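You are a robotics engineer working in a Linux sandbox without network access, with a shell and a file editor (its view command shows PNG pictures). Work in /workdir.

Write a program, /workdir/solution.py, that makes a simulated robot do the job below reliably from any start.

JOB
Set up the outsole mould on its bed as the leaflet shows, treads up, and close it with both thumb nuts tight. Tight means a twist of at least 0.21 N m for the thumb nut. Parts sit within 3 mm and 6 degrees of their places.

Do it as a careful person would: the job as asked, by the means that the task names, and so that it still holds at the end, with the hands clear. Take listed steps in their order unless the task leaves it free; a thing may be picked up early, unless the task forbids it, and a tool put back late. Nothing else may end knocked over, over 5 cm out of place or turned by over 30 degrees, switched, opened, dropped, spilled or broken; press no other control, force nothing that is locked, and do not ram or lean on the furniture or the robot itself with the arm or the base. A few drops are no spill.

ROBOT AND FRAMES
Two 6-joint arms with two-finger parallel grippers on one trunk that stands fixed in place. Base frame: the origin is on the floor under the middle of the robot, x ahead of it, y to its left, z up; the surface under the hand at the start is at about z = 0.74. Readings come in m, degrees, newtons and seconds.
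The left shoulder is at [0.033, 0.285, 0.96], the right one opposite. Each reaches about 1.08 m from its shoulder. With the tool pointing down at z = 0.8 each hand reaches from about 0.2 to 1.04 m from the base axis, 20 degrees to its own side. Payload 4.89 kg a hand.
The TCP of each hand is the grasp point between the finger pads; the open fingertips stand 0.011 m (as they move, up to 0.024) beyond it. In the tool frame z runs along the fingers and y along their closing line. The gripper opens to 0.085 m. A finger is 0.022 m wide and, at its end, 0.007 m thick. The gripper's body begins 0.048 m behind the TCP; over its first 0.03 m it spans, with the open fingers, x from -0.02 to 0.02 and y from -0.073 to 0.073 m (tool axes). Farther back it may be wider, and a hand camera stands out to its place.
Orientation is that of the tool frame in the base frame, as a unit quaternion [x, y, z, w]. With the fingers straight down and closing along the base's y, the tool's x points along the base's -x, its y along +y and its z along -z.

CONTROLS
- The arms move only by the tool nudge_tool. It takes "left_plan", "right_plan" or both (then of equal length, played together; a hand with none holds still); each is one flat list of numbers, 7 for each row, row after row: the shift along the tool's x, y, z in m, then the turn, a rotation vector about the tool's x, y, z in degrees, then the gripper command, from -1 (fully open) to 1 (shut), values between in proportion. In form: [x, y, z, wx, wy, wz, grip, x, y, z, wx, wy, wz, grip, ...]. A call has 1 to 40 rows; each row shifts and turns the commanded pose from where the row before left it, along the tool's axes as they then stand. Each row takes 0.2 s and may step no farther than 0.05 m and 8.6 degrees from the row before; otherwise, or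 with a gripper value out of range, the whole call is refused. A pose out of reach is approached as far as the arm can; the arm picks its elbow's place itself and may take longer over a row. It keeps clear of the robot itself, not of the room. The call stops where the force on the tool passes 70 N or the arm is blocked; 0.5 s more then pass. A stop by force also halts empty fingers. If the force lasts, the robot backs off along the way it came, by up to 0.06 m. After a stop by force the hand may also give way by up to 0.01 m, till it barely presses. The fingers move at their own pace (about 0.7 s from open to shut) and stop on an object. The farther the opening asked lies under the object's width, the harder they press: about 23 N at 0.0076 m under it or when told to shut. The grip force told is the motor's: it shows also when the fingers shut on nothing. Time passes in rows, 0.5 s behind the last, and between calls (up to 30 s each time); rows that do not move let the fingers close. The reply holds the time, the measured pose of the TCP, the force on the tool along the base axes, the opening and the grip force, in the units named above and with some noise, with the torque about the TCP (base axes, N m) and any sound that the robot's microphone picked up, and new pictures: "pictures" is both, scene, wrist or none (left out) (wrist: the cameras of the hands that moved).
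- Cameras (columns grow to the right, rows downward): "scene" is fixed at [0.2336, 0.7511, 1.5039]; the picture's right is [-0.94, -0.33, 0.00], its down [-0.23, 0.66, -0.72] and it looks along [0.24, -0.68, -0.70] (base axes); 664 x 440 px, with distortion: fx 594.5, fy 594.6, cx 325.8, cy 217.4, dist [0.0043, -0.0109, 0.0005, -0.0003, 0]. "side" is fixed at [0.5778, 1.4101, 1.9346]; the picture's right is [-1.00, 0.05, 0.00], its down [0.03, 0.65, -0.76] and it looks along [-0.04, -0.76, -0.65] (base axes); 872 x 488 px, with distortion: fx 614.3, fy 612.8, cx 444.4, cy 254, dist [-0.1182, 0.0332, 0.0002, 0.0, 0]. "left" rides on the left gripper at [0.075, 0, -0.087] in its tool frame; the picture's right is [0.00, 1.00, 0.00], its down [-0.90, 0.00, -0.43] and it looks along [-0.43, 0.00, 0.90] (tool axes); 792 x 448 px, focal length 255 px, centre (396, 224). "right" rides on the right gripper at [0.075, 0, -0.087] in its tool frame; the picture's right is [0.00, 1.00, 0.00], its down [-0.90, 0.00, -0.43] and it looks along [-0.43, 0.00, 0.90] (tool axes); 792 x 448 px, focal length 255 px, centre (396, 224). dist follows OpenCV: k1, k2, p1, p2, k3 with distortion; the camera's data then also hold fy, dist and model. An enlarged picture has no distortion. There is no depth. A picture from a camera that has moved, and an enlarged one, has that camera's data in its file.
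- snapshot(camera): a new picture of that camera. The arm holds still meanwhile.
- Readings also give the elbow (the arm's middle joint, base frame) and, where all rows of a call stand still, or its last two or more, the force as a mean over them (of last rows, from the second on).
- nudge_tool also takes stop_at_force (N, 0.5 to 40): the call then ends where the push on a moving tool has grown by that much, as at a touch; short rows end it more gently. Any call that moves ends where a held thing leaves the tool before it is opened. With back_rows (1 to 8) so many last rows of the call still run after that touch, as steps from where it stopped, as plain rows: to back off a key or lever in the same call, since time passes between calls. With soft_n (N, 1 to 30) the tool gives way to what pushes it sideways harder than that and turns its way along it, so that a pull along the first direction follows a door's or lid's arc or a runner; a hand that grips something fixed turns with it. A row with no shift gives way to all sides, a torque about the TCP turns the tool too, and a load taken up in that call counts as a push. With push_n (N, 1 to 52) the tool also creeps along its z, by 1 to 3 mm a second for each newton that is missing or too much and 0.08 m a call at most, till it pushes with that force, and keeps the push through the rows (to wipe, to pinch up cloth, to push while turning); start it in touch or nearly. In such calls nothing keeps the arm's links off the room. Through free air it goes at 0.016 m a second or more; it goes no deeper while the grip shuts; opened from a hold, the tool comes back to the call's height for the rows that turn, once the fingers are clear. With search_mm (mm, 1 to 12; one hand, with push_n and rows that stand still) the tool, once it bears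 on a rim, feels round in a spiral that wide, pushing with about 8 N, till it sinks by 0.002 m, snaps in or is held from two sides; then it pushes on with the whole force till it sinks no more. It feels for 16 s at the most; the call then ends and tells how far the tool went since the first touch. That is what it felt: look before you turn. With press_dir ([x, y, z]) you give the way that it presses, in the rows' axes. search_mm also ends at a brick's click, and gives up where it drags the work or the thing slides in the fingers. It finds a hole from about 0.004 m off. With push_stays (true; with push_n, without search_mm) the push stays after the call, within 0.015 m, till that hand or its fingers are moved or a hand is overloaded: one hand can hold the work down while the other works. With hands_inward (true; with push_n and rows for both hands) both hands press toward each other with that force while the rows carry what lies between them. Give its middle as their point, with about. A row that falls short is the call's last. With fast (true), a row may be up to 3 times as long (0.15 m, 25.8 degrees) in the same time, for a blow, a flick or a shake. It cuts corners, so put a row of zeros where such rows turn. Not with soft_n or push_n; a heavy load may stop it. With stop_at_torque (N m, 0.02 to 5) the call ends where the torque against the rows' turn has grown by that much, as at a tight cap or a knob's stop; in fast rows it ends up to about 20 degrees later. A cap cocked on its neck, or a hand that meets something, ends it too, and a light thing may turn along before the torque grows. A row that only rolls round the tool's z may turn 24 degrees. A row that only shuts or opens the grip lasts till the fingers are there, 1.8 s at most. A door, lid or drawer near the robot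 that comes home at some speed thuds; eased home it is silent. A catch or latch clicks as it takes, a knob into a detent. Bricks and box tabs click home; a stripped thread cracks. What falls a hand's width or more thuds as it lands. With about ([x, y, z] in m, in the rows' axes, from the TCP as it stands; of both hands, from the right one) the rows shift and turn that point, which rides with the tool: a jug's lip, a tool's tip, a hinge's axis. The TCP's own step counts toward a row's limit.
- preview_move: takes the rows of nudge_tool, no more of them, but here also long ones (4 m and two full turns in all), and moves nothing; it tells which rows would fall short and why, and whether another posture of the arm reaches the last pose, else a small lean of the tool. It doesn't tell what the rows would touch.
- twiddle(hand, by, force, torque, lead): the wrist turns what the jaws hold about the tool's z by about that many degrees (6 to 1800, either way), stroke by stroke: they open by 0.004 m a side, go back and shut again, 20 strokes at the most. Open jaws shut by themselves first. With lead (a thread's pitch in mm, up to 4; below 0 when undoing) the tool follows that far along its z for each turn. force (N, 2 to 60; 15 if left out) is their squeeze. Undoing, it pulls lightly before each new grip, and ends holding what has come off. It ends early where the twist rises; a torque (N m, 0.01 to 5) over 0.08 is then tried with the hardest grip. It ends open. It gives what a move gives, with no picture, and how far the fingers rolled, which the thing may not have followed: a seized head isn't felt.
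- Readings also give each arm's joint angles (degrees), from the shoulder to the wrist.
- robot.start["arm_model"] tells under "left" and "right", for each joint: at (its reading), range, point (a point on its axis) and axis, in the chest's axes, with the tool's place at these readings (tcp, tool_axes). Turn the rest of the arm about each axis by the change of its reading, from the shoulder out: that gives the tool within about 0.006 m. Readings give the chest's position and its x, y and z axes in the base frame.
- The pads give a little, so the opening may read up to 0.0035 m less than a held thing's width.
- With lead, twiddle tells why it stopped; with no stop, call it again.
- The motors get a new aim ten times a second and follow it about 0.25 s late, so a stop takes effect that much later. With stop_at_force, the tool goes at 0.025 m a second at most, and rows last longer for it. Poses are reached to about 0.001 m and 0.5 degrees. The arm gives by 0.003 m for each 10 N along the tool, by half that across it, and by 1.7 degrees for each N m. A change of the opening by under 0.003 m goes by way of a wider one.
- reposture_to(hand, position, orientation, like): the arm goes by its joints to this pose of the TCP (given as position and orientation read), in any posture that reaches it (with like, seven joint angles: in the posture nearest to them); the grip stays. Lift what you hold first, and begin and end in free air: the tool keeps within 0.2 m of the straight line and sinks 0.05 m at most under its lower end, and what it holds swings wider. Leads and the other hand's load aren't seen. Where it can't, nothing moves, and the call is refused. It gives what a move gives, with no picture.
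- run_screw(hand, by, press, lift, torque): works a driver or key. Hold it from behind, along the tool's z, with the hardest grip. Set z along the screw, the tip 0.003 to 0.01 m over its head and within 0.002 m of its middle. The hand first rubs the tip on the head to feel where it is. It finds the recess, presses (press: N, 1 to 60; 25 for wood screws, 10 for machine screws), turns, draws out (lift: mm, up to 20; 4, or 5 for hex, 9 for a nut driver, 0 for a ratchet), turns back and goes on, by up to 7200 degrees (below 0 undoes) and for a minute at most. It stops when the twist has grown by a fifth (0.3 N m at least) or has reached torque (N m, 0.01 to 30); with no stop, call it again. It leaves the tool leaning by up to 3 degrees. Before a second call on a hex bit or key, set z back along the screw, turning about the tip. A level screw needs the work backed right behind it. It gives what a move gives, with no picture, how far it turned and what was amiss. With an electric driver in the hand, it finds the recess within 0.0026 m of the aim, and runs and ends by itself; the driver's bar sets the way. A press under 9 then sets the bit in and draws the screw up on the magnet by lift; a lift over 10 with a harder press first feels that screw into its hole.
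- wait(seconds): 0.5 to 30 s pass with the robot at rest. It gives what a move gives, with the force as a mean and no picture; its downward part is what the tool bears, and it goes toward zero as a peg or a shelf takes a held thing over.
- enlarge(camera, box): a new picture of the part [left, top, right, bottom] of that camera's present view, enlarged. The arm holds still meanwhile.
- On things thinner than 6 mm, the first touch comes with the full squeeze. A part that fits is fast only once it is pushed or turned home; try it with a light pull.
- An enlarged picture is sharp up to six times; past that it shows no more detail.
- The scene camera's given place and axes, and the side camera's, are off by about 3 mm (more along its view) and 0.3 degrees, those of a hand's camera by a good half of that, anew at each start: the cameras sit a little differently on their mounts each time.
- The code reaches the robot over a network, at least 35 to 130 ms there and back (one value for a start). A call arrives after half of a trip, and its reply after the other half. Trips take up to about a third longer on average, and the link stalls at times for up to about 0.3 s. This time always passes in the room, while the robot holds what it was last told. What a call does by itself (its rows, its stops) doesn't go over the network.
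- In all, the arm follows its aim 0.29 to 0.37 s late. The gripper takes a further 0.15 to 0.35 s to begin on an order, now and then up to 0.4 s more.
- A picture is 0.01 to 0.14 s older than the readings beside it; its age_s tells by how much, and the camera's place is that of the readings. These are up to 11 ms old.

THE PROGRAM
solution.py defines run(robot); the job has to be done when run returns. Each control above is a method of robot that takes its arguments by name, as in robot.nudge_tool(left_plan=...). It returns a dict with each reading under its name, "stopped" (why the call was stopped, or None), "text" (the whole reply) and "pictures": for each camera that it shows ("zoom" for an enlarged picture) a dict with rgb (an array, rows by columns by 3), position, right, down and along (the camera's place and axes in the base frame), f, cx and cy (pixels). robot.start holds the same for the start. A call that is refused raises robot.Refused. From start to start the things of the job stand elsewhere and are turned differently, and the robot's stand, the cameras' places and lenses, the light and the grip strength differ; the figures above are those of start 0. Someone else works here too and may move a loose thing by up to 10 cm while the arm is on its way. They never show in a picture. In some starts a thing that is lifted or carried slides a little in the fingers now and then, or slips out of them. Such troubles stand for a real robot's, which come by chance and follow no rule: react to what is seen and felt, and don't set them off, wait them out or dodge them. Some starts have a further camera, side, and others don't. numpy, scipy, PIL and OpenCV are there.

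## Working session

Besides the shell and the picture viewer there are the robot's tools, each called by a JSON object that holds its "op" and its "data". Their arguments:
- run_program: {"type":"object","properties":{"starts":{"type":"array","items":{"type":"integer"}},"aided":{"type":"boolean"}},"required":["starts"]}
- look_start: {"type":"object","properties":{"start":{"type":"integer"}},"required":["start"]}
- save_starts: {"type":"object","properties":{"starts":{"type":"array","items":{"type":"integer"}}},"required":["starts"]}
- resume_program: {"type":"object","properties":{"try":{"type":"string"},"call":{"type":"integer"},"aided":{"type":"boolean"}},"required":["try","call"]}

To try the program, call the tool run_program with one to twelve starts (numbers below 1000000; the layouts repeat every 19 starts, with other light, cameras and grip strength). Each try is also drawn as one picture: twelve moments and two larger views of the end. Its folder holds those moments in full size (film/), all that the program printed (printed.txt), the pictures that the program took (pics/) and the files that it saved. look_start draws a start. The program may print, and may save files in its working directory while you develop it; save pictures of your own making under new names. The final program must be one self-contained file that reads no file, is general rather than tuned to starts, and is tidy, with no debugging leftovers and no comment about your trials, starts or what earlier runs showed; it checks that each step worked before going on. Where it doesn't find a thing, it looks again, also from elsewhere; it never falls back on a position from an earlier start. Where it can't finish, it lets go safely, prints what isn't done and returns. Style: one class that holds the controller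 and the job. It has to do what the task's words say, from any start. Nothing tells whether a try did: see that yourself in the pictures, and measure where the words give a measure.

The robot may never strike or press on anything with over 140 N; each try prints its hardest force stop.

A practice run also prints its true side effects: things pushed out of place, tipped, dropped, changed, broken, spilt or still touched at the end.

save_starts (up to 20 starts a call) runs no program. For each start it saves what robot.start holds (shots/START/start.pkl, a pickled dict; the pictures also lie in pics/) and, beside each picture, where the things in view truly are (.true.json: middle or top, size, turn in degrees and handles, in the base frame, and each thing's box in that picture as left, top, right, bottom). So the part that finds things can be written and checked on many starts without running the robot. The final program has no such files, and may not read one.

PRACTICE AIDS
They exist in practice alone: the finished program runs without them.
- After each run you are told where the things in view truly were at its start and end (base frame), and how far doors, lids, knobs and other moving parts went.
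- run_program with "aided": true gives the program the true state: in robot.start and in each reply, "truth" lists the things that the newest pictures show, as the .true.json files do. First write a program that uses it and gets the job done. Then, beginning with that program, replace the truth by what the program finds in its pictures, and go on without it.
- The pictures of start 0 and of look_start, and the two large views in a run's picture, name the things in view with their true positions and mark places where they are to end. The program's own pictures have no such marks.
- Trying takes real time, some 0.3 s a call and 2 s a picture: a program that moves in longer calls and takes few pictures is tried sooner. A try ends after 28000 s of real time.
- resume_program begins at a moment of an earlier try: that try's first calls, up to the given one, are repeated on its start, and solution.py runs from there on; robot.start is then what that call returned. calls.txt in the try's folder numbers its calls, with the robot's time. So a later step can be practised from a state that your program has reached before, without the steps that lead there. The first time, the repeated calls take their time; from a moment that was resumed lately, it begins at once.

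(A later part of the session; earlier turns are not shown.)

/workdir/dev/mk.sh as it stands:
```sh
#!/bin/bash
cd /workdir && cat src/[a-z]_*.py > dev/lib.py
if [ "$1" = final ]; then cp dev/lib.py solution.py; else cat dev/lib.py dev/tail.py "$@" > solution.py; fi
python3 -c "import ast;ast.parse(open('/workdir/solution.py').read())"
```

```bash
cd /workdir; sed -n 1,340p src/e_setter.py
```

```text
# ---------------------------------------------------------------- the controller and the job

class MouldSetter:
    """One hand works at a time while the other waits at the side. A step that goes wrong raises RuntimeError."""

    def __init__(self, robot):
        self.robot, self.reading = robot, robot.start
        self.hand, self.opening = "right", OPEN
        self.aim = self.tool
        self.lenses = robot.start["pictures"]
        self.mounts = dict.fromkeys(SIDE, CAMERA_MOUNT)
        self.bed = pose((0.57, 0, TABLE), (0, 0, -90))
        self.parts = []
        self.grasp = None
        self.last_handled = None
        self.tried, self.setbacks = [], Counter()
        self.tight = False

    # ------------------------------------------------------------ moving

    @property
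    def tool(self):
        matrix = pose(self.reading[f"{self.hand}_position"])
        matrix[:3, :3] = Rotation.from_quat(self.reading[f"{self.hand}_orientation"]).as_matrix()
        return matrix

    @property
    def width(self):
        return self.reading[f"{self.hand}_width"]

    def play(self, path, **options):
        """Runs the tool through the poses; tells whether it got to the end without a stop."""
        steps = [inverse(a) @ b for a, b in zip([self.aim] + path, path)]
        rows = [[*step[:3, 3], *turn_of(step), 1 - 2 * self.opening / OPEN] for step in steps]
        for first in range(0, len(rows), 40):
            plan = {f"{self.hand}_plan": np.ravel(rows[first:first + 40]).tolist()}
            self.reading = self.robot.nudge_tool(**plan, **options)
            if self.reading["stopped"]:
                break
        error = inverse(path[-1]) @ self.tool
        on_course = not self.reading["stopped"] and np.linalg.norm(error[:3, 3]) < 0.003
        self.aim = path[-1] @ pose(0.4 * error[:3, 3], 0.4 * turn_of(error)) if on_course else self.tool
        if self.grasp is not None:
            part, part.pose = self.grasp.part, self.tool @ self.grasp.hold
            if self.width < self.grasp.width - 0.007 or "left the tool" in (self.reading["stopped"] or ""):
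                self.grasp = None
                raise RuntimeError(f"the {part.shape.name} slipped out of the fingers")
        return not self.reading["stopped"]

    def obstacles(self, hand, without=None):
        without = without if self.grasp is None else self.grasp.part
        parts = [(part.shape, part.pose) for part in self.parts if part is not without]
        fixtures = [(shape, self.bed @ matrix) for shape, matrix in FIXTURES]
        return parts + fixtures + [(BED, self.bed), (WAITING_HAND, pose(WAITING_PLACE * (1, -SIDE[hand], 1)))]

    def room(self, hand, tools, spheres, obstacles):
        """For each tool pose: the gap from the spheres to the nearest thing, how much reach or distance from
        the walls is left, and the last joint's angle."""
        centres = np.einsum("nij,sj->nsi", tools[:, :3, :3], spheres[:, :3]) + tools[:, None, :3, 3]
        reach, roll, wrist = arm_posture(hand, tools)
        centres, radii = np.concatenate([centres, wrist], 1), np.r_[spheres[:, 3], np.full(3, WRIST_RADIUS)]
        local = apply(inverse(self.bed), centres)
        walls = (np.minimum(SIDE_WALL - local[..., 0], BACK_WALL - local[..., 1]) - radii).min(1)
        gaps = np.full(centres.shape[:2], 0.03)
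        for shape, matrix in obstacles:
            low, high = (bound(apply(matrix, shape.hull), axis=0) for bound in (np.min, np.max))
            margin = radii[:, None] + 0.03
            near = ((centres > low - margin) & (centres < high + margin)).all(2)
            if near.any():
                distance = distance_to(shape, matrix, centres[near]) - np.broadcast_to(radii, near.shape)[near]
                gaps[near] = np.minimum(gaps[near], distance)
        return gaps.min(1), np.minimum(reach, walls), roll

    def moving_spheres(self):
        """The spheres of the working hand and of what it holds."""
        if self.grasp is None:
            return hand_spheres(self.opening)
        hull = apply(self.grasp.hold, self.grasp.part.shape.hull)
        return np.vstack([hand_spheres(self.grasp.width), np.c_[hull, np.full(len(hull), MM)]])

    def inward(self, tool):
        """The tool pose drawn in from the walls, the leaflet and the other hand."""
        local, own_side = inverse(self.bed) @ tool, -0.1 * SIDE[self.hand]
        local[:2, 3] = np.clip(local[:2, 3], (own_side - 0.2, -1), (own_side + 0.2, -0.02))
        return self.bed @ local

    def route(self, goal):
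        """A free way to the goal that keeps the last joint in its range, or None."""
        start, spheres, obstacles = self.aim, self.moving_spheres(), self.obstacles(self.hand)
        gaps, spare, _ = self.room(self.hand, np.array([start, goal]), spheres, obstacles)
        least_gap, least_spare = min(0.012, gaps.min() - MM), min(0.0, spare.min() - MM)
        top = max(start[2, 3], goal[2, 3])
        leave, arrive = raised(start, top - start[2, 3]), raised(goal, top - goal[2, 3])
        halfway = tool_pose(self.inward(pose((leave[:3, 3] + arrive[:3, 3]) / 2))[:3, 3], yaw_and_lean(start)[0])
        ways = [(start, goal), (start, leave, arrive, goal), (start, leave, halfway, arrive, goal),
                (start, leave, self.inward(leave), self.inward(arrive), arrive, goal),
                (start, raised(leave, 0.06), raised(halfway, 0.08), raised(arrive, 0.06), goal)]
        for way, extra_turn in product(ways, (0, 360, -360)):
            legs = enumerate(zip(way, way[1:]), 1)
            path = [at for leg, ends in legs for at in glide(*ends, extra_turn * (leg == (len(way) + 1) // 2))]
            gaps, spare, roll = self.room(self.hand, np.array([start] + path + [goal]), spheres, obstacles)
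            if gaps.min() >= least_gap and spare.min() >= least_spare and np.abs(np.diff(roll)).max() < 90 \
                    and np.abs(roll[1:]).max() < max(ROLL_RANGE + 5, abs(roll[0])):
                return path
        return None

    def travel(self, goal):
        """Goes to the goal through free air and comes to rest there."""
        path = self.route(goal)
        if path is None:
            raise RuntimeError("there is no free way for the hand")
        if not self.play(path + [goal] * 2):
            raise RuntimeError(f"the move was {self.reading['stopped']}")

    def feel(self, goal, force, step=0.005):
        """Moves slowly toward the goal; tells whether it got there without a touch."""
        return self.play(glide(self.aim, goal, step=step, step_degrees=2) + [goal] * 2, stop_at_force=force)

    def set_opening(self, opening):
        self.opening = opening
        self.play([self.aim] * 2)

    def hover(self, tool, spheres):
        """The tool pose at the height where the spheres pass over all that lies on the table."""
        lying = [part for part in self.parts if self.grasp is None or part is not self.grasp.part]
        top = max([TABLE + STUD_TOP * MM] + [apply(part.pose, part.shape.hull)[:, 2].max() for part in lying])
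        return raised(tool, top + 0.018 - lowest_point(tool, spheres))

    def rise(self):
        """Lifts the hand, and what it holds, straight up into free air."""
        goal = self.hover(self.aim, self.moving_spheres())
        if goal[2, 3] > self.aim[2, 3] + MM and not self.play(glide(self.aim, goal, step=0.012) + [goal] * 2):
            raise RuntimeError(f"the lift was {self.reading['stopped']}")

    def use(self, hand):
        """Makes this the working hand; the other one goes to wait at its side."""
        if hand != self.hand:
            self.withdraw()
            self.hand = hand
            self.aim = self.tool

    def withdraw(self):
        self.opening = OPEN
        self.travel(tool_pose(WAITING_PLACE * (1, SIDE[self.hand], 1)))

    # ------------------------------------------------------------ looking

    def view(self, points=None, margin=0.008):
        """A picture from the working hand, enlarged so that it just shows the points."""
        lens = self.lenses[self.hand]
        size = np.array(lens["rgb"].shape[1::-1])
        low, high = np.zeros(2), size
        if points is not None:
            wide = Record(camera=self.tool @ self.mounts[self.hand], f=lens["f"], centre=(lens["cx"], lens["cy"]))
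            pixels = project(wide, points)
            border = margin * wide.f / np.linalg.norm(points - wide.camera[:3, 3], axis=1).min()
            low, high = np.clip(pixels.min(0) - border, 0, size), np.clip(pixels.max(0) + border, 0, size)
        extent = np.floor(size * max(1 / 6, *((high - low) / size)))
        corner = np.clip(np.round((low + high - extent) / 2), 0, size - extent)
        frame = [int(value) for value in (*corner, *(corner + extent))]
        picture = self.robot.enlarge(camera=self.hand, box=frame)["pictures"]["zoom"]
        tool = self.tool
        axes = np.c_[picture["right"], picture["down"], picture["along"]]
        tool[:3, :3] = Rotation.from_matrix(axes @ CAMERA_MOUNT[:3, :3].T).as_matrix()
        return Record(rgb=picture["rgb"], f=picture["f"], centre=np.array([picture["cx"], picture["cy"]]) - 0.5,
                      hand=self.hand, tool=tool, camera=tool @ self.mounts[self.hand], opening=self.width,
                      blurred={}, things=[])

    def view_from(self, tools, points):
        """A list with a picture of the points from the first of the tool poses that is free; empty if none is."""
        self.opening = OPEN
        gaps, spare, roll = self.room(self.hand, np.array(tools), hand_spheres(OPEN), self.obstacles(self.hand))
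        for tool, free in zip(tools, (gaps > 0.012) & (spare > 0.01) & (np.abs(roll) < ROLL_RANGE)):
            if free and self.route(tool) is not None:
                self.travel(tool)
                return [self.view(points)]
        return []

    def look_round(self, points, sides=((-0.06, 0), (0.06, 0))):
        """Close pictures of the points from several sides, each given as a shift aside and a pitch."""
        centre, views = (points.min(0) + points.max(0)) / 2, []
        for aside, pitch in sides:
            ways = product((0.2, 0.28), (pitch, pitch - 20), (yaw_and_lean(self.aim)[0], 0, 45, -45))
            views += self.view_from([viewpoint(centre, yaw, lean, far, aside) for far, lean, yaw in ways], points)
        return views

    def among_things(self, views, shape, matrix, part=None):
        """The views that show the shape at that pose, told which other things may hide some of it."""
        centre = middle(shape, matrix)[None]
        things = [thing for thing in self.obstacles(self.hand, part) if distance_to(*thing, centre) < shape.size + 0.03]
        return [Record(**{**vars(view), "things": things}) for view in showing(views, shape, matrix)]

    def find_bed(self):
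        self.use("left")
        for x, y in ((0.62, 0.03), (0.75, 0.03), (0.5, 0.03), (0.62, -0.12), (0.62, 0.2)):
            self.travel(tool_pose((x, y, 1.08)))
            views = [self.view()]
            guesses = [fit(views, BED, guess, spread_of((20, 20, 5), (0.01, 0.01, 30)), reaches=WIDE[:-1])
                       for guess in candidates(views, BED, pose((0, 0, TABLE)), (0.35, -0.35, 1.0, 0.35), 3)]
            scores = [agreement(views, BED, guess) for guess in guesses]
            if scores and max(scores) > 0.35:
                self.bed = guesses[np.argmax(scores)]
                return
        raise RuntimeError("the bed was not found")

    def calibrate(self):
        """Measures the bed and both hand cameras together, from views that differ in turn, lean and distance."""
        views, centre = [], apply(self.bed, (0, 0, BED_TOP * MM))
        for hand in SIDE:
            self.use(hand)
            for yaw, pitch, distance, aside in CALIBRATION_VIEWS:
                tool = viewpoint(centre, SIDE[hand] * yaw, pitch, distance, aside)
                views += self.view_from([tool], apply(self.bed, BED.points))
        self.bed, self.mounts = calibrate(views, self.bed)
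        if agreement(views, BED, self.bed) < 0.5:
            raise RuntimeError("the bed could not be measured")

    def survey(self):
        """Looks over the whole table and finds the loose parts that are not where they were."""
        views, first = [], not self.parts
        self.parts = [part for part in self.parts if part.seat is not None or part is not self.last_handled]
        for hand in (self.hand, *(set(SIDE) - {self.hand})):
            self.use(hand)
            for x, y in SURVEY_SPOTS:
                spot = apply(self.bed, (-SIDE[hand] * x, y, 0))
                tools = [viewpoint(spot, 0, -lean, 0.33 + lean / 600) for lean in (0, 15, 30)]
                views += self.view_from(tools, spot + np.array([(-0.12, 0, 0), (0.12, 0, 0)]))
        self.parts = [part for part in self.parts if part.seat is not None or self.is_still_there(part, views)]
        table = np.tile(self.bed[:2, 3], 2) + (-0.37, -0.58, 0.37, 0.53)
        if first:
            self.identify(views, table)
        for shape in self.missing():
            self.hunt(shape, views, table)

    def is_still_there(self, part, views):
        """Whether the views show the part about where it was. Its pose is measured anew."""
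        views = self.among_things(views, part.shape, part.pose, part)
        part.pose = fit(views, part.shape, part.pose) if views else part.pose
        return bool(views) and agreement(views, part.shape, part.pose) > 0.45

    def missing(self):
        """The shapes of the parts whose places are not known, each as often as it is missing."""
        shapes = [seat.shape for seat in SEATS]
        for part in self.parts:
            shapes.pop([shape is part.shape for shape in shapes].index(True))
        return shapes

    def is_vacant(self, shape, matrix):
        core = apply(matrix, [(0, 0, shape.height / 2)] if shape.round else shape.patches * (1, 1, 0.5))
        return all(distance_to(other, at, core).mean() > MM for other, at in self.obstacles(self.hand))

    def identify(self, views, area):
        """Finds those missing parts that stand upright on the table."""
        pool = []
        for shape in {shape.name: shape for shape in self.missing()}.values():
            for guess in candidates(views, shape, rests(shape)[0], area, 80 if shape.round else 10):
                near = showing(views, shape, guess)
                if near and self.is_vacant(shape, guess):
                    found = fit(near, shape, guess)
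                    if has_colour(near, shape, found):
                        pool.append((agreement(near, shape, found), Record(shape=shape, pose=found, seat=None)))
        for score, part in sorted(pool, key=lambda entry: -entry[0]):
            wanted = any(shape is part.shape for shape in self.missing())
            if score > 0.5 and wanted and self.is_vacant(part.shape, part.pose):
                self.parts.append(part)

    def hunt(self, shape, views, table):
        """Finds a part that has been moved or has fallen: anywhere on the table, on other things near where it
        was last handled, or partly in its seat. The likeliest spots are looked at closely."""
        guesses = [guess for rest in rests(shape) for guess in candidates(views, shape, rest, table, 40)
                   if self.is_vacant(shape, guess)]
        guesses += [raised(self.target(seat), height) for seat in SEATS for height in np.arange(0, seat.entry, 0.004)
                    if seat.shape is shape and not self.is_filled(seat)]
        last = self.last_handled
        if last is not None and last.shape is shape:
            spot = np.array([*last.pose[:2, 3], TABLE + 0.02])
            views = views + self.look_over(spot + np.array([(-0.1, -0.1, 0), (0.1, 0.1, 0)]))
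            guesses += [last.pose] + self.lying_near(views, shape, spot, 0.15, 8)
        pool = sorted((self.measure(views, shape, guess) for guess in guesses), key=lambda find: -find.score)
        finds = []
        while pool and pool[0].score > 0.2 and len(finds) < 6 and all(find.score < 0.65 for find in finds):
            spot = middle(shape, pool[0].pose)
            near = [np.linalg.norm(middle(shape, find.pose) - spot) < 0.015 for find in pool]
            close = self.look_over(spot + (shape.size + 0.005) * np.array([(-1, -1, 0), (1, 1, 0)]))
            guesses = [find.pose for find in islice(compress(pool, near), 8)]
            finds.append(self.best_find(close, shape, guesses + self.lying_near(close, shape, spot, 0.025, 2)))
            pool = list(compress(pool, np.logical_not(near)))
        self.parts += sorted((find for find in finds if find.score > 0.55), key=lambda find: -find.score)[:1]

    def look_over(self, points):
        self.use("left" if points[:, 1].mean() > 0 else "right")
        return self.look_round(points, THREE_SIDES)

    def lying_near(self, views, shape, spot, distance, count):
        """Likely poses of the shape near the spot, resting in any way on the table or on other things."""
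        area, things = np.tile(spot[:2], 2) + distance * np.array([-1, -1, 1, 1]), self.obstacles(self.hand)
        return [settled(shape, guess, things) for rest, level in product(rests(shape), LEVELS)
                for guess in candidates(views, shape, raised(rest, level), area, count)]

    def best_find(self, views, shape, guesses):
        """The best fit from any of the guesses, tried again in other attitudes for as long as that improves it."""
        best = max((self.measure(views, shape, guess) for guess in guesses), key=lambda find: find.score)
        for _ in range(4 * (best.score > 0.25)):
            before, rivals = best.score, [self.measure(views, shape, guess) for guess in attitudes(shape, best.pose)]
            best = max([best] + rivals, key=lambda find: find.score)
            if best.score < before + 0.02:
                break
        return best

    def measure(self, views, shape, guess):
        """The part that the views show near the guess, with a score for how well they show it and its colour."""
        near = self.among_things(views, shape, guess)
        if len(near) < 2:
            return Record(shape=shape, pose=guess, seat=None, score=0.0)
        found = right_way_round(near, shape, fit(near, shape, guess, FREE, reaches=WIDE[2 * shape.round:]))
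        likely = has_colour(near, shape, found) and top_evidence(near, shape, found) >= 0 \
            and not is_buried(shape, found, near[0].things)
        score = agreement_all_round(near, shape, found) if likely else 0.0
        return Record(shape=shape, pose=found, seat=None, score=score)

    # ------------------------------------------------------------ planning

    def rate(self, hand, tools, openings, part):
        """How unwelcome each tool pose is for work on the part, with the fingers between those openings.
        With the part in the hand, or after some setbacks, a pose that is just too tight counts as possible."""
        tools = np.array(tools)
        spheres = np.vstack([hand_spheres(opening) for opening in openings])
        obstacles = self.obstacles(hand, part)
        gaps, spare, roll = self.room(hand, tools, spheres, obstacles)
        gaps_above, spare_above, _ = self.room(hand, raised(tools, 0.1), spheres[spheres[:, 3] > 0.018], obstacles)
        gaps, spare = np.minimum(gaps, gaps_above - 0.012), np.minimum(spare, spare_above)
        cost = np.maximum(0, 1 - gaps / 0.01) * 3 + np.maximum(0, 1 - spare / 0.06) + np.abs(roll) / 400
        gaps = np.minimum(gaps, [lowest_point(tool, spheres) - TABLE for tool in tools])
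        leeway = 0.003 if self.grasp is not None else 0.0015 * (self.setbacks[self.progress] > 1)
        possible = (gaps + leeway > 0.8 * MM) & (spare + leeway > 0.004) & (np.abs(roll) < ROLL_RANGE + leeway / MM)
        return np.where(possible, cost, np.inf)

    def picks(self, part):
        """The different possible grasps of the part, the best first. Those tried in vain are less welcome."""
        options, ways = [], list(grasps(part.shape, part.pose))
```

```bash
cd /workdir; sed -n 341,670p src/e_setter.py; cat dev/tail.py
```

```text
        for hand, width, slack in product(SIDE, {way[1] for way in ways}, (0.016, 0.008, 0.005)):
            tools, _, costs = zip(*(way for way in ways if way[1] == width))
            opening = min(OPEN, width + slack)
            costs = costs + self.rate(hand, tools, (width, opening), part)
            options += [Record(part=part, hand=hand, width=width, opening=opening, hold=inverse(tool) @ part.pose,
                               cost=cost + 0.3 * (hand != self.hand) + 0.008 / slack)
                        for tool, cost in zip(tools, costs) if cost < np.inf]
        for option, earlier in product(options, self.tried):
            option.cost += is_alike(option, earlier)
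        distinct = {}
        for option in sorted(options, key=lambda option: option.cost):
            distinct.setdefault((option.hand, *option.hold[:3, 2].round(1), *option.hold[:3, 3].round(3)), option)
        return list(distinct.values())

    def placing(self, grasp, target, most_lean=MOST_LEAN):
        """The best of the part's poses at the target for that grasp, and how unwelcome it is."""
        poses, leans = leanings(grasp, target)
        costs, apt = np.full(len(poses), np.inf), leans < most_lean
        if apt.any():
            tools, openings = poses[apt] @ inverse(grasp.hold), (grasp.width, grasp.width + RELEASE)
            costs[apt] = self.rate(grasp.hand, tools, openings, grasp.part) + leans[apt] / 15
        return poses[np.argmin(costs)], costs.min()

    def target(self, seat):
        """Where the seat is, going by the part that it is in, if any."""
        base = next((part.pose @ inverse(part.shape.home) for part in self.parts if part.shape is seat.on), self.bed)
        return base @ seat.pose

    def seating(self, grasp, seat):
        """The part's pose where the fingers' way into the seat ends, and how unwelcome the grasp is there."""
        end = raised(self.target(seat), seat.drop + seat.thread)
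        return self.placing(grasp, end, 0 if seat.thread and not is_coaxial(grasp) else MOST_LEAN)

    def direct_plan(self, parts, seat):
        """The best grasp that both picks one of the parts up and sets it in the seat, or None."""
        best = None
        for grasp in sorted((grasp for part in parts for grasp in self.picks(part)), key=lambda grasp: grasp.cost):
            if best is not None and grasp.cost >= best.cost - 1:
                break
            grasp.cost += self.seating(grasp, seat)[1]
            if grasp.cost < (np.inf if best is None else best.cost):
                best = grasp
        return best

    def free_spots(self, part, rest):
        """Poses for the part, lying as in rest on clear table, the nearest to it first."""
        grid = np.array(list(product(np.arange(-0.4, 0.41, 0.04), np.arange(-0.28, 0.13, 0.04), [0.0])))
        spots = sorted(apply(self.bed, grid), key=lambda spot: np.linalg.norm(spot - part.pose[:3, 3]))
        obstacles = self.obstacles(self.hand, part)
        for spot, yaw in product(spots, [0] if part.shape.round and abs(rest[2, 2]) > 0.99 else range(0, 360, 30)):
            matrix = pose((*spot[:2], 0), (0, 0, yaw)) @ rest
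            points = apply(matrix, np.vstack([part.shape.hull[::2], np.zeros(3)]))
            if all(distance_to(shape, at, points).min() > 0.04 for shape, at in obstacles):
                yield matrix

    def leads_on(self, part, spot, tilt, seat):
        """Whether the part, lying at the spot with that tilt, can go to the seat or be righted a quarter turn."""
        here, part.pose = part.pose, spot
        if tilt:
            nearer = pose((*spot[:2, 3], 0)) @ resting(part.shape, tilt - 90)
            yaws = [0] if part.shape.round and tilt == 90 else range(0, 360, 45)
            goals = [nearer @ pose(turn=nearer[2, :3] * yaw) for yaw in yaws]
            possible = any(self.placing(grasp, goal)[1] < 6 for grasp in self.picks(part) for goal in goals)
        else:
            onward = self.direct_plan([part], seat)
            possible = onward is not None and onward.cost < 6
        part.pose = here
        return possible

    def relay_plan(self, part, seat):
        """A grasp, and a free spot to take the part to, that bring it nearer to being set in the seat; or None."""
        options = self.picks(part)
        easy = [grasp for grasp in options if grasp.cost < options[0].cost + 7]
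        for choice, tilt in product((easy, options[len(easy):]), range(0, int(lean_of(part.pose)) + 60, 90)):
            rest = resting(part.shape, tilt)
            apt = list(islice((grasp for grasp in choice if leanings(grasp, rest)[1].min() < MOST_LEAN), 24))
            for spot in islice(self.free_spots(part, rest), (240 if tilt == 90 else 60) * bool(apt)):
                grasp = next((grasp for grasp in apt if self.placing(grasp, spot)[1] < 6), None)
                if grasp is not None and self.leads_on(part, spot, tilt, seat):
                    return grasp, spot
        return None

    # ------------------------------------------------------------ handling

    def look_at(self, part):
        return self.view(apply(part.pose, part.shape.hull), margin=0.012)

    def reach(self, grasp):
        """Takes a last look at the part and brings the open fingers down round it."""
        part = self.last_handled = grasp.part
        self.use(grasp.hand)
        self.opening = grasp.opening
        self.travel(self.hover(part.pose @ inverse(grasp.hold), hand_spheres(grasp.opening)))
        views = [self.look_at(part)]
        if not self.is_still_there(part, views):
            raise RuntimeError(f"the {part.shape.name} is no longer where it was")
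        if lean_of(part.pose) < 30 and top_evidence(views, part.shape, part.pose) < 0:
            raise RuntimeError(f"the {part.shape.name} lies upside down")
        tool = part.pose @ inverse(grasp.hold)
        if not self.feel(tool, 4) and apart(self.tool, tool) > 0.0025:
            raise RuntimeError(f"the fingers met something on their way to the {part.shape.name}")

    def pick(self, grasp):
        part = grasp.part
        self.tried.append(grasp)
        self.reach(grasp)
        self.set_opening(0)
        if abs(self.width - grasp.width + 0.001) > 0.004:
            self.set_opening(grasp.opening)
            raise RuntimeError(f"the {part.shape.name} is not between the fingers")
        self.grasp, grasp.origin, grasp.hold = grasp, part.pose, inverse(self.tool) @ part.pose
        self.rise()
        self.check_hold()

    def check_hold(self):
        """Measures how the held part sits in the fingers; gives how far any point of it has moved."""
        grasp, shape = self.grasp, self.grasp.part.shape
        view = self.look_at(grasp.part)
        score, seen = in_fingers(view, shape, view.tool @ grasp.hold)
        if score < 0.35:
            raise RuntimeError(f"the {shape.name} does not show in the fingers as it should")
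        before, grasp.hold = grasp.hold, inverse(view.tool) @ seen
        return np.linalg.norm(apply(grasp.hold, shape.hull) - apply(before, shape.hull), axis=1).max()

    def put(self, plan, entry, force):
        """Carries the held part to where the plan has it go, and lowers it until it bears with that force."""
        grasp = self.grasp
        for _ in range(3):
            goal, cost = plan()
            if cost == np.inf:
                raise RuntimeError(f"the {grasp.part.shape.name} cannot be set down as it is held")
            self.travel(self.hover(goal @ inverse(grasp.hold), self.moving_spheres()))
            self.feel(raised(goal @ inverse(grasp.hold), entry + 0.012), 4)
            if self.check_hold() < 0.003:
                break
            self.rise()
        tool = goal @ inverse(grasp.hold)
        self.feel(raised(tool, entry + 0.003), 4)
        self.feel(raised(tool, -0.006 if force else 0), force or 4, step=0.002)
        if entry and self.tool[2, 3] > tool[2, 3] + 0.0025:
            self.play([self.aim] * 2, push_n=10, search_mm=4, press_dir=(-tool[2, :3]).tolist())
        if self.tool[2, 3] > tool[2, 3] + np.clip(entry / 2, 0.0035, 0.005):
            raise RuntimeError(f"the {grasp.part.shape.name} does not go down into its place")
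        return goal

    def release(self):
        self.grasp = None
        self.set_opening(min(OPEN, self.width + RELEASE))
        self.rise()

    def let_go(self):
        """Puts a held part back where it came from, or else straight down, and lifts the open hand clear."""
        if self.grasp is not None:
            with suppress(RuntimeError):
                self.rise()
                self.travel(self.hover(self.grasp.origin @ inverse(self.grasp.hold), self.moving_spheres()))
        if self.grasp is not None:
            with suppress(RuntimeError):
                self.feel(raised(self.aim, TABLE - lowest_point(self.aim, hand_spheres(self.width))), 3)
        self.release()

    def twist(self, degrees, **options):
        """Turns the nut between the fingers on along its thread, and lets go of it.
        Gives the twist at which the nut stopped the fingers, or 0."""
        self.grasp = None
        self.reading = self.robot.twiddle(hand=self.hand, by=float(degrees), lead=THREAD_PITCH, **options)
        self.aim, self.opening = self.tool, self.width
        why = self.reading["stopped"] or ""
        told = re.search(r"([0-9.]+) N m", why)
        self.release()
        return TWIST if "torque asked for" in why else float(told[1]) if told else 0.0

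    def stands_twist(self):
        """Shuts the fingers on the nut and rolls them a little; tells whether the nut stopped them."""
        self.set_opening(0)
        self.play([self.aim @ spin(angle) for angle in range(2, 42, 2)], stop_at_torque=PROOF_TWIST)
        return "torque grew" in (self.reading["stopped"] or "")

    # ------------------------------------------------------------ the job

    @property
    def progress(self):
        return sum(part.seat is not None for part in self.parts)

    def is_filled(self, seat):
        return any(part.seat is seat for part in self.parts)

    def place_for(self, seat, matrix):
        """Where the seat is; on a thread, as high up its lower half as the given pose."""
        target = self.target(seat)
        return raised(target, np.clip(matrix[2, 3] - target[2, 3], 0, seat.thread / 2))

    def is_at(self, seat, matrix):
        shape, place = seat.shape, self.place_for(seat, matrix)
        turn = lean_of(matrix) if shape.round else np.linalg.norm(turn_of(inverse(place) @ matrix))
        return turn < 4.5 and np.linalg.norm(middle(shape, matrix) - middle(shape, place)) < 0.0025

    def sits(self, part, seat, views):
        """Whether the views show the part in the seat. If so, its pose is measured anew."""
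        shape, target = part.shape, self.target(seat)
        views = self.among_things(views, shape, target, part)
        if not views:
            return False
        fits = [fit(views, shape, raised(target, height), SEATED) for height in np.arange(0, seat.thread + MM, 0.002)]
        seen = max(fits, key=lambda at: agreement(views, shape, at))
        if agreement(views, shape, seen) < 0.4 or not self.is_at(seat, seen):
            return False
        part.pose = fit(views, shape, self.place_for(seat, seen))
        return True

    def confirm(self, part, seat):
        """Looks whether the part sits in the seat, and notes that."""
        part.seat, self.last_handled = None, part
        hull = apply(self.target(seat), part.shape.hull)
        if not self.sits(part, seat, self.look_round(np.vstack([hull, hull + seat.thread * UP]))):
            raise RuntimeError(f"the {part.shape.name} does not sit in its place")
        part.seat, self.tried = seat, []

    def fill(self, seat):
        """Sets a part in the seat; one that has fallen on the bed goes first."""
        loose = [part for part in self.parts if part.shape is seat.shape and part.seat is None]
        if not loose:
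            raise RuntimeError(f"the {seat.shape.name} was not found")
        there = [part for part in loose if self.is_at(seat, part.pose)]
        fallen = [part for part in loose if (np.abs(inverse(self.bed) @ part.pose)[:2, 3] < (0.15, 0.08)).all()
                  and not any(self.is_at(other, part.pose) for other in SEATS if other.shape is seat.shape)]
        self.confirm(there[0] if there else self.fetch(fallen or loose, seat), seat)

    def fetch(self, loose, seat):
        """Takes one of the loose parts to the seat, by way of a free spot if it has to be gripped anew."""
        for _ in range(5):
            grasp = self.direct_plan(loose, seat)
            relay = self.relay_plan(loose[0], seat) if grasp is None or grasp.cost > AWKWARD else None
            if relay is not None:
                self.move_aside(*relay)
            elif grasp is not None:
                return self.set_in(grasp, seat)
            else:
                break
        raise RuntimeError(f"there is no useful way to grip the {seat.shape.name}")

    def move_aside(self, grasp, spot):
        self.pick(grasp)
        goal = self.put(lambda: self.placing(grasp, spot), 0, 3)
        self.release()
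        grasp.part.pose = goal

    def set_in(self, grasp, seat):
        self.pick(grasp)
        self.put(lambda: self.seating(grasp, seat), seat.entry - seat.drop - seat.thread, 0 if seat.drop else 8)
        if seat.thread:
            self.twist(1080)
        else:
            self.release()
        return grasp.part

    def review(self, shapes):
        """Looks whether the seated parts of these shapes are still in their seats."""
        views = self.look_round(apply(self.bed, [(-0.135, -0.06, 0.02), (0.135, 0.06, 0.07)]), THREE_SIDES)
        for part in self.parts:
            if part.shape in shapes and not self.sits(part, part.seat, views):
                self.confirm(part, part.seat)

    def turn_nut(self, nut):
        """Runs a nut down to just over the lid or, from there, turns it home. Tells whether it has stood the twist."""
        gap = (nut.pose - self.target(nut.seat))[2, 3] / MM
        grasp = next(filter(is_coaxial, self.picks(nut)), None)
        if grasp is None:
            raise RuntimeError("there is no way to turn the thumb nut")
        self.reach(grasp)
        down = gap < 1.5
        firm = down and self.stands_twist()
        degrees = 90 if firm else 720 if down else 360 * (gap - 0.5) / THREAD_PITCH
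        twist = self.twist(degrees, torque=TWIST, force=60)
        self.confirm(nut, nut.seat)
        return firm or (down and twist >= PROOF_TWIST)

    def tighten(self):
        """Turns the nuts by turns, so that the lid stays level, until each is tight."""
        slack = [part for part in self.parts if part.shape is NUT]
        for _ in range(NUT_VISITS):
            slack = [nut for nut in slack if not self.turn_nut(nut)]
        if slack:
            raise RuntimeError("the thumb nuts do not get tight")

    def assemble(self):
        """Does the steps of the leaflet that are still to do."""
        for step, seat in enumerate(SEATS):
            if not self.is_filled(seat):
                if seat.shape is LID:
                    self.review([earlier.shape for earlier in SEATS[:step]])
                self.fill(seat)
        self.tighten()
        self.tight = True
        self.review([BUSH])

    def work(self):
        """Does the job; after a step that went wrong it lets go, looks at everything again and goes on."""
        self.find_bed()
        self.calibrate()
        while True:
            try:
                self.let_go()
                self.survey()
                return self.assemble()
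            except (RuntimeError, self.robot.Refused) as trouble:
                self.setbacks[self.progress] += 1
                if self.setbacks[self.progress] > RETRIES:
                    raise
                print(f"Looking again: {trouble}.")

    def run(self):
        try:
            self.work()
        except Exception as trouble:
            print(f"Stopping: {trouble}.")
        for step in (self.let_go, self.withdraw):
            with suppress(RuntimeError, self.robot.Refused):
                step()
        undone = [f"the {seat.shape.name} is not in its place" for seat in SEATS if not self.is_filled(seat)]
        undone += [] if self.tight else ["the thumb nuts are not tight"]
        print("Not done: " + "; ".join(undone) + "." if undone else "The mould is set up and closed.")


def run(robot):
    MouldSetter(robot).run()


# ---- development logging
import pickle as _pk, time as _time, traceback as _tb
np.set_printoptions(precision=2, suppress=True, linewidth=200)
_LOG, _STATES = [], []
_say = print
_file = open('log.txt', 'w')
_depth = [0]
def _note(*a):
    _say(' ' * _depth[0], *a, sep=' ', file=_file, flush=True)
def print(*a):
    _note('SAID', *a); _say('#%d' % _JOB[0].robot.n, *a)
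_JOB = []
def _fmt(a):
    if isinstance(a, np.ndarray) and a.shape == (4, 4):
        return '<%s %s>' % (np.round(a[:3, 3] * 1e3, 1), np.round(turn_of(a), 1) if a[2, 2] > -0.3 else np.round(np.r_[yaw_and_lean(a)[0], yaw_and_lean(a)[1][:2]], 1))
    if isinstance(a, Record) and hasattr(a, 'shape'):
        return a.shape.name + (_fmt(a.pose) if hasattr(a, 'pose') else '')
    if isinstance(a, Record) and hasattr(a, 'solids'):
        return a.name
    if isinstance(a, Record) and hasattr(a, 'rgb'):
        return 'view%d' % a.number
    if isinstance(a, Record):
        return '{' + ' '.join(k + '=' + _fmt(v) for k, v in vars(a).items() if k not in ('opening', 'origin')) + '}'
    if isinstance(a, (list, tuple)):
        return '[' + ', '.join(_fmt(x) for x in a[:3]) + (' ...%d' % len(a) if len(a) > 3 else '') + ']'
    if isinstance(a, float):
        return '%.4f' % a
    if isinstance(a, np.ndarray) and a.size > 8:
        return 'array'
    if callable(a):
        return 'f'
    return str(a)
_TRUTH = []
class _Spy:
    def __init__(s, robot):
        s.robot, s.start, s.Refused, s.n = robot, robot.start, robot.Refused, 0
    def __getattr__(s, name):
        def call(**kw):
            s.n += 1
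            r = getattr(s.robot, name)(**kw)
            j = _JOB[0]; h = j.hand
            if name not in ('enlarge', 'snapshot'):
                extra = {k: v for k, v in kw.items() if not k.endswith('_plan') and k not in ('hand', 'press_dir')}
                rows = len(kw.get(h + '_plan', [])) // 7
                t = pose(r[h + '_position']); t[:3, :3] = Rotation.from_quat(r[h + '_orientation']).as_matrix()
                _note('#%d t=%.0f %s %s %d %s -> %s w=%.1f g=%.0f F=%s T=%s %s' % (s.n, r['time_s'], name[:5], h[0], rows, extra or '', _fmt(t), r[h + '_width'] * 1e3, r[h + '_gripper_force'], r.get(h + '_mean force', r[h + '_contact_force']), r[h + '_torque'], (r['stopped'] or '').replace('; the commanded pose is now the measured one', '')[:200]))
                lines = [l for l in r['text'].split('\n') if l and not l.startswith(('left_', 'right_', 'chest', 'time_s', 'stopped'))]
                if lines:
                    _note('   TEXT', lines)
            if r.get('truth'):
                _TRUTH[:] = [r['truth']]
            return r
        return call
_SCORES = []
_agreement = agreement
def agreement(views, shape, matrix):
    a = _agreement(views, shape, matrix)
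    _SCORES.append((a, matrix))
    return a
def _wrap(name):
    f = getattr(MouldSetter, name)
    def g(self, *a, **k):
        if name in ('fill', 'tighten', 'survey'):
            _STATES.append(dict(call=self.robot.n, step=name, hand=self.hand, bed=self.bed, mounts=self.mounts, last=None if self.last_handled is None else (self.last_handled.shape.name, self.last_handled.pose),
                                parts=[(p.shape.name, p.pose, next((i for i, s in enumerate(SEATS) if s is p.seat), None)) for p in self.parts]))
        _note(name, *[_fmt(x) for x in a], *['%s=%s' % (n, _fmt(v)) for n, v in k.items()])
        _depth[0] += 1
        t = _time.process_time(); n = len(_SCORES)
        before = self.grasp.hold if self.grasp else None
        try:
            r = f(self, *a, **k)
        finally:
            _depth[0] -= 1
            if name == 'check_hold' and self.grasp:
                _note('HOLD', self.grasp.part.shape.name, np.array([s[0] for s in _SCORES[n:]][:1] + [max(s[0] for s in _SCORES[n:])]), (self.grasp.hold - before)[:3, 3] * 1e3, turn_of(self.grasp.hold @ inverse(before)))
            if name == 'reach' and _SCORES[n:]:
                _note('SEEN', a[0].part.shape.name, '%.2f' % _SCORES[-1][0], _fmt(_SCORES[-1][1]))
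            if name == 'sits' and _SCORES[n:]:
                e = inverse(self.target(a[1])) @ _SCORES[-1][1]
                _note('SITS', a[0].shape.name, '%.2f' % _SCORES[-1][0], e[:3, 3] * 1e3, turn_of(e))
            if name == 'survey':
                for p in self.parts:
                    if p.seat is None: _note('  PART', _fmt(p))
        if r is not None or _time.process_time() - t > 2:
            _note('=', name, _fmt(r), '(%.1fs)' % (_time.process_time() - t) if _time.process_time() - t > 2 else '')
        return r
    setattr(MouldSetter, name, g)
_QUIET = set('play obstacles room moving_spheres inward route view view_from among_things measure seating is_filled tool travel use withdraw set_opening feel hover rate missing is_vacant placing target picks free_spots look_at rise look_round is_at place_for is_still_there best_find lying_near look_over leads_on'.split())
for _n, _f in list(vars(MouldSetter).items()):
    if callable(_f) and not _n.startswith('_') and _n not in _QUIET:
        _wrap(_n)
_view = MouldSetter.view
def _v(self, *a, **k):
    _TRUTH[:] = []
    v = _view(self, *a, **k)
    v.number = len(_LOG)
    import inspect
    _LOG.append(dict(jpg=cv2.imencode('.jpg', v.rgb[..., ::-1], [cv2.IMWRITE_JPEG_QUALITY, 95, cv2.IMWRITE_JPEG_SAMPLING_FACTOR, cv2.IMWRITE_JPEG_SAMPLING_FACTOR_444])[1], f=v.f, centre=v.centre, hand=v.hand, tool=v.tool, camera=v.camera, opening=v.opening,
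                     call=self.robot.n, by=[fr.function for fr in inspect.stack(0)[1:16] if fr.function != 'g'], bed=self.bed, truth=list(_TRUTH),
                     parts=[(p.shape.name, p.pose) for p in self.parts], held=(self.grasp.part.shape.name, self.grasp.hold) if self.grasp else None))
    _note('#%d view%d' % (self.robot.n, v.number))
    return v
MouldSetter.view = _v
_init = MouldSetter.__init__
def _i(self, robot):
    _JOB[:] = [self]
    _init(self, robot)
MouldSetter.__init__ = _i
_run = run
def run(robot):
    try:
        _run(_Spy(robot))
    except Exception:
        _note(_tb.format_exc()); _say(_tb.format_exc()[-600:])
    j = _JOB[0]
    _note('bed', _fmt(j.bed), {h: _fmt(inverse(CAMERA_MOUNT) @ m) for h, m in j.mounts.items()})
    _pk.dump(dict(views=_LOG, states=_STATES, bed=j.bed, mounts=j.mounts, jpeg=True, parts=[(p.shape.name, p.pose) for p in j.parts]), open('log.pkl', 'wb'))
```

```bash
cd /workdir; cp -r src src_v5; dev/mk.sh; tail -3 solution.py | cut -c1-120
```

```text
    j = _JOB[0]
    _note('bed', _fmt(j.bed), {h: _fmt(inverse(CAMERA_MOUNT) @ m) for h, m in j.mounts.items()})
    _pk.dump(dict(views=_LOG, states=_STATES, bed=j.bed, mounts=j.mounts, jpeg=True, parts=[(p.shape.name, p.pose) for p
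```

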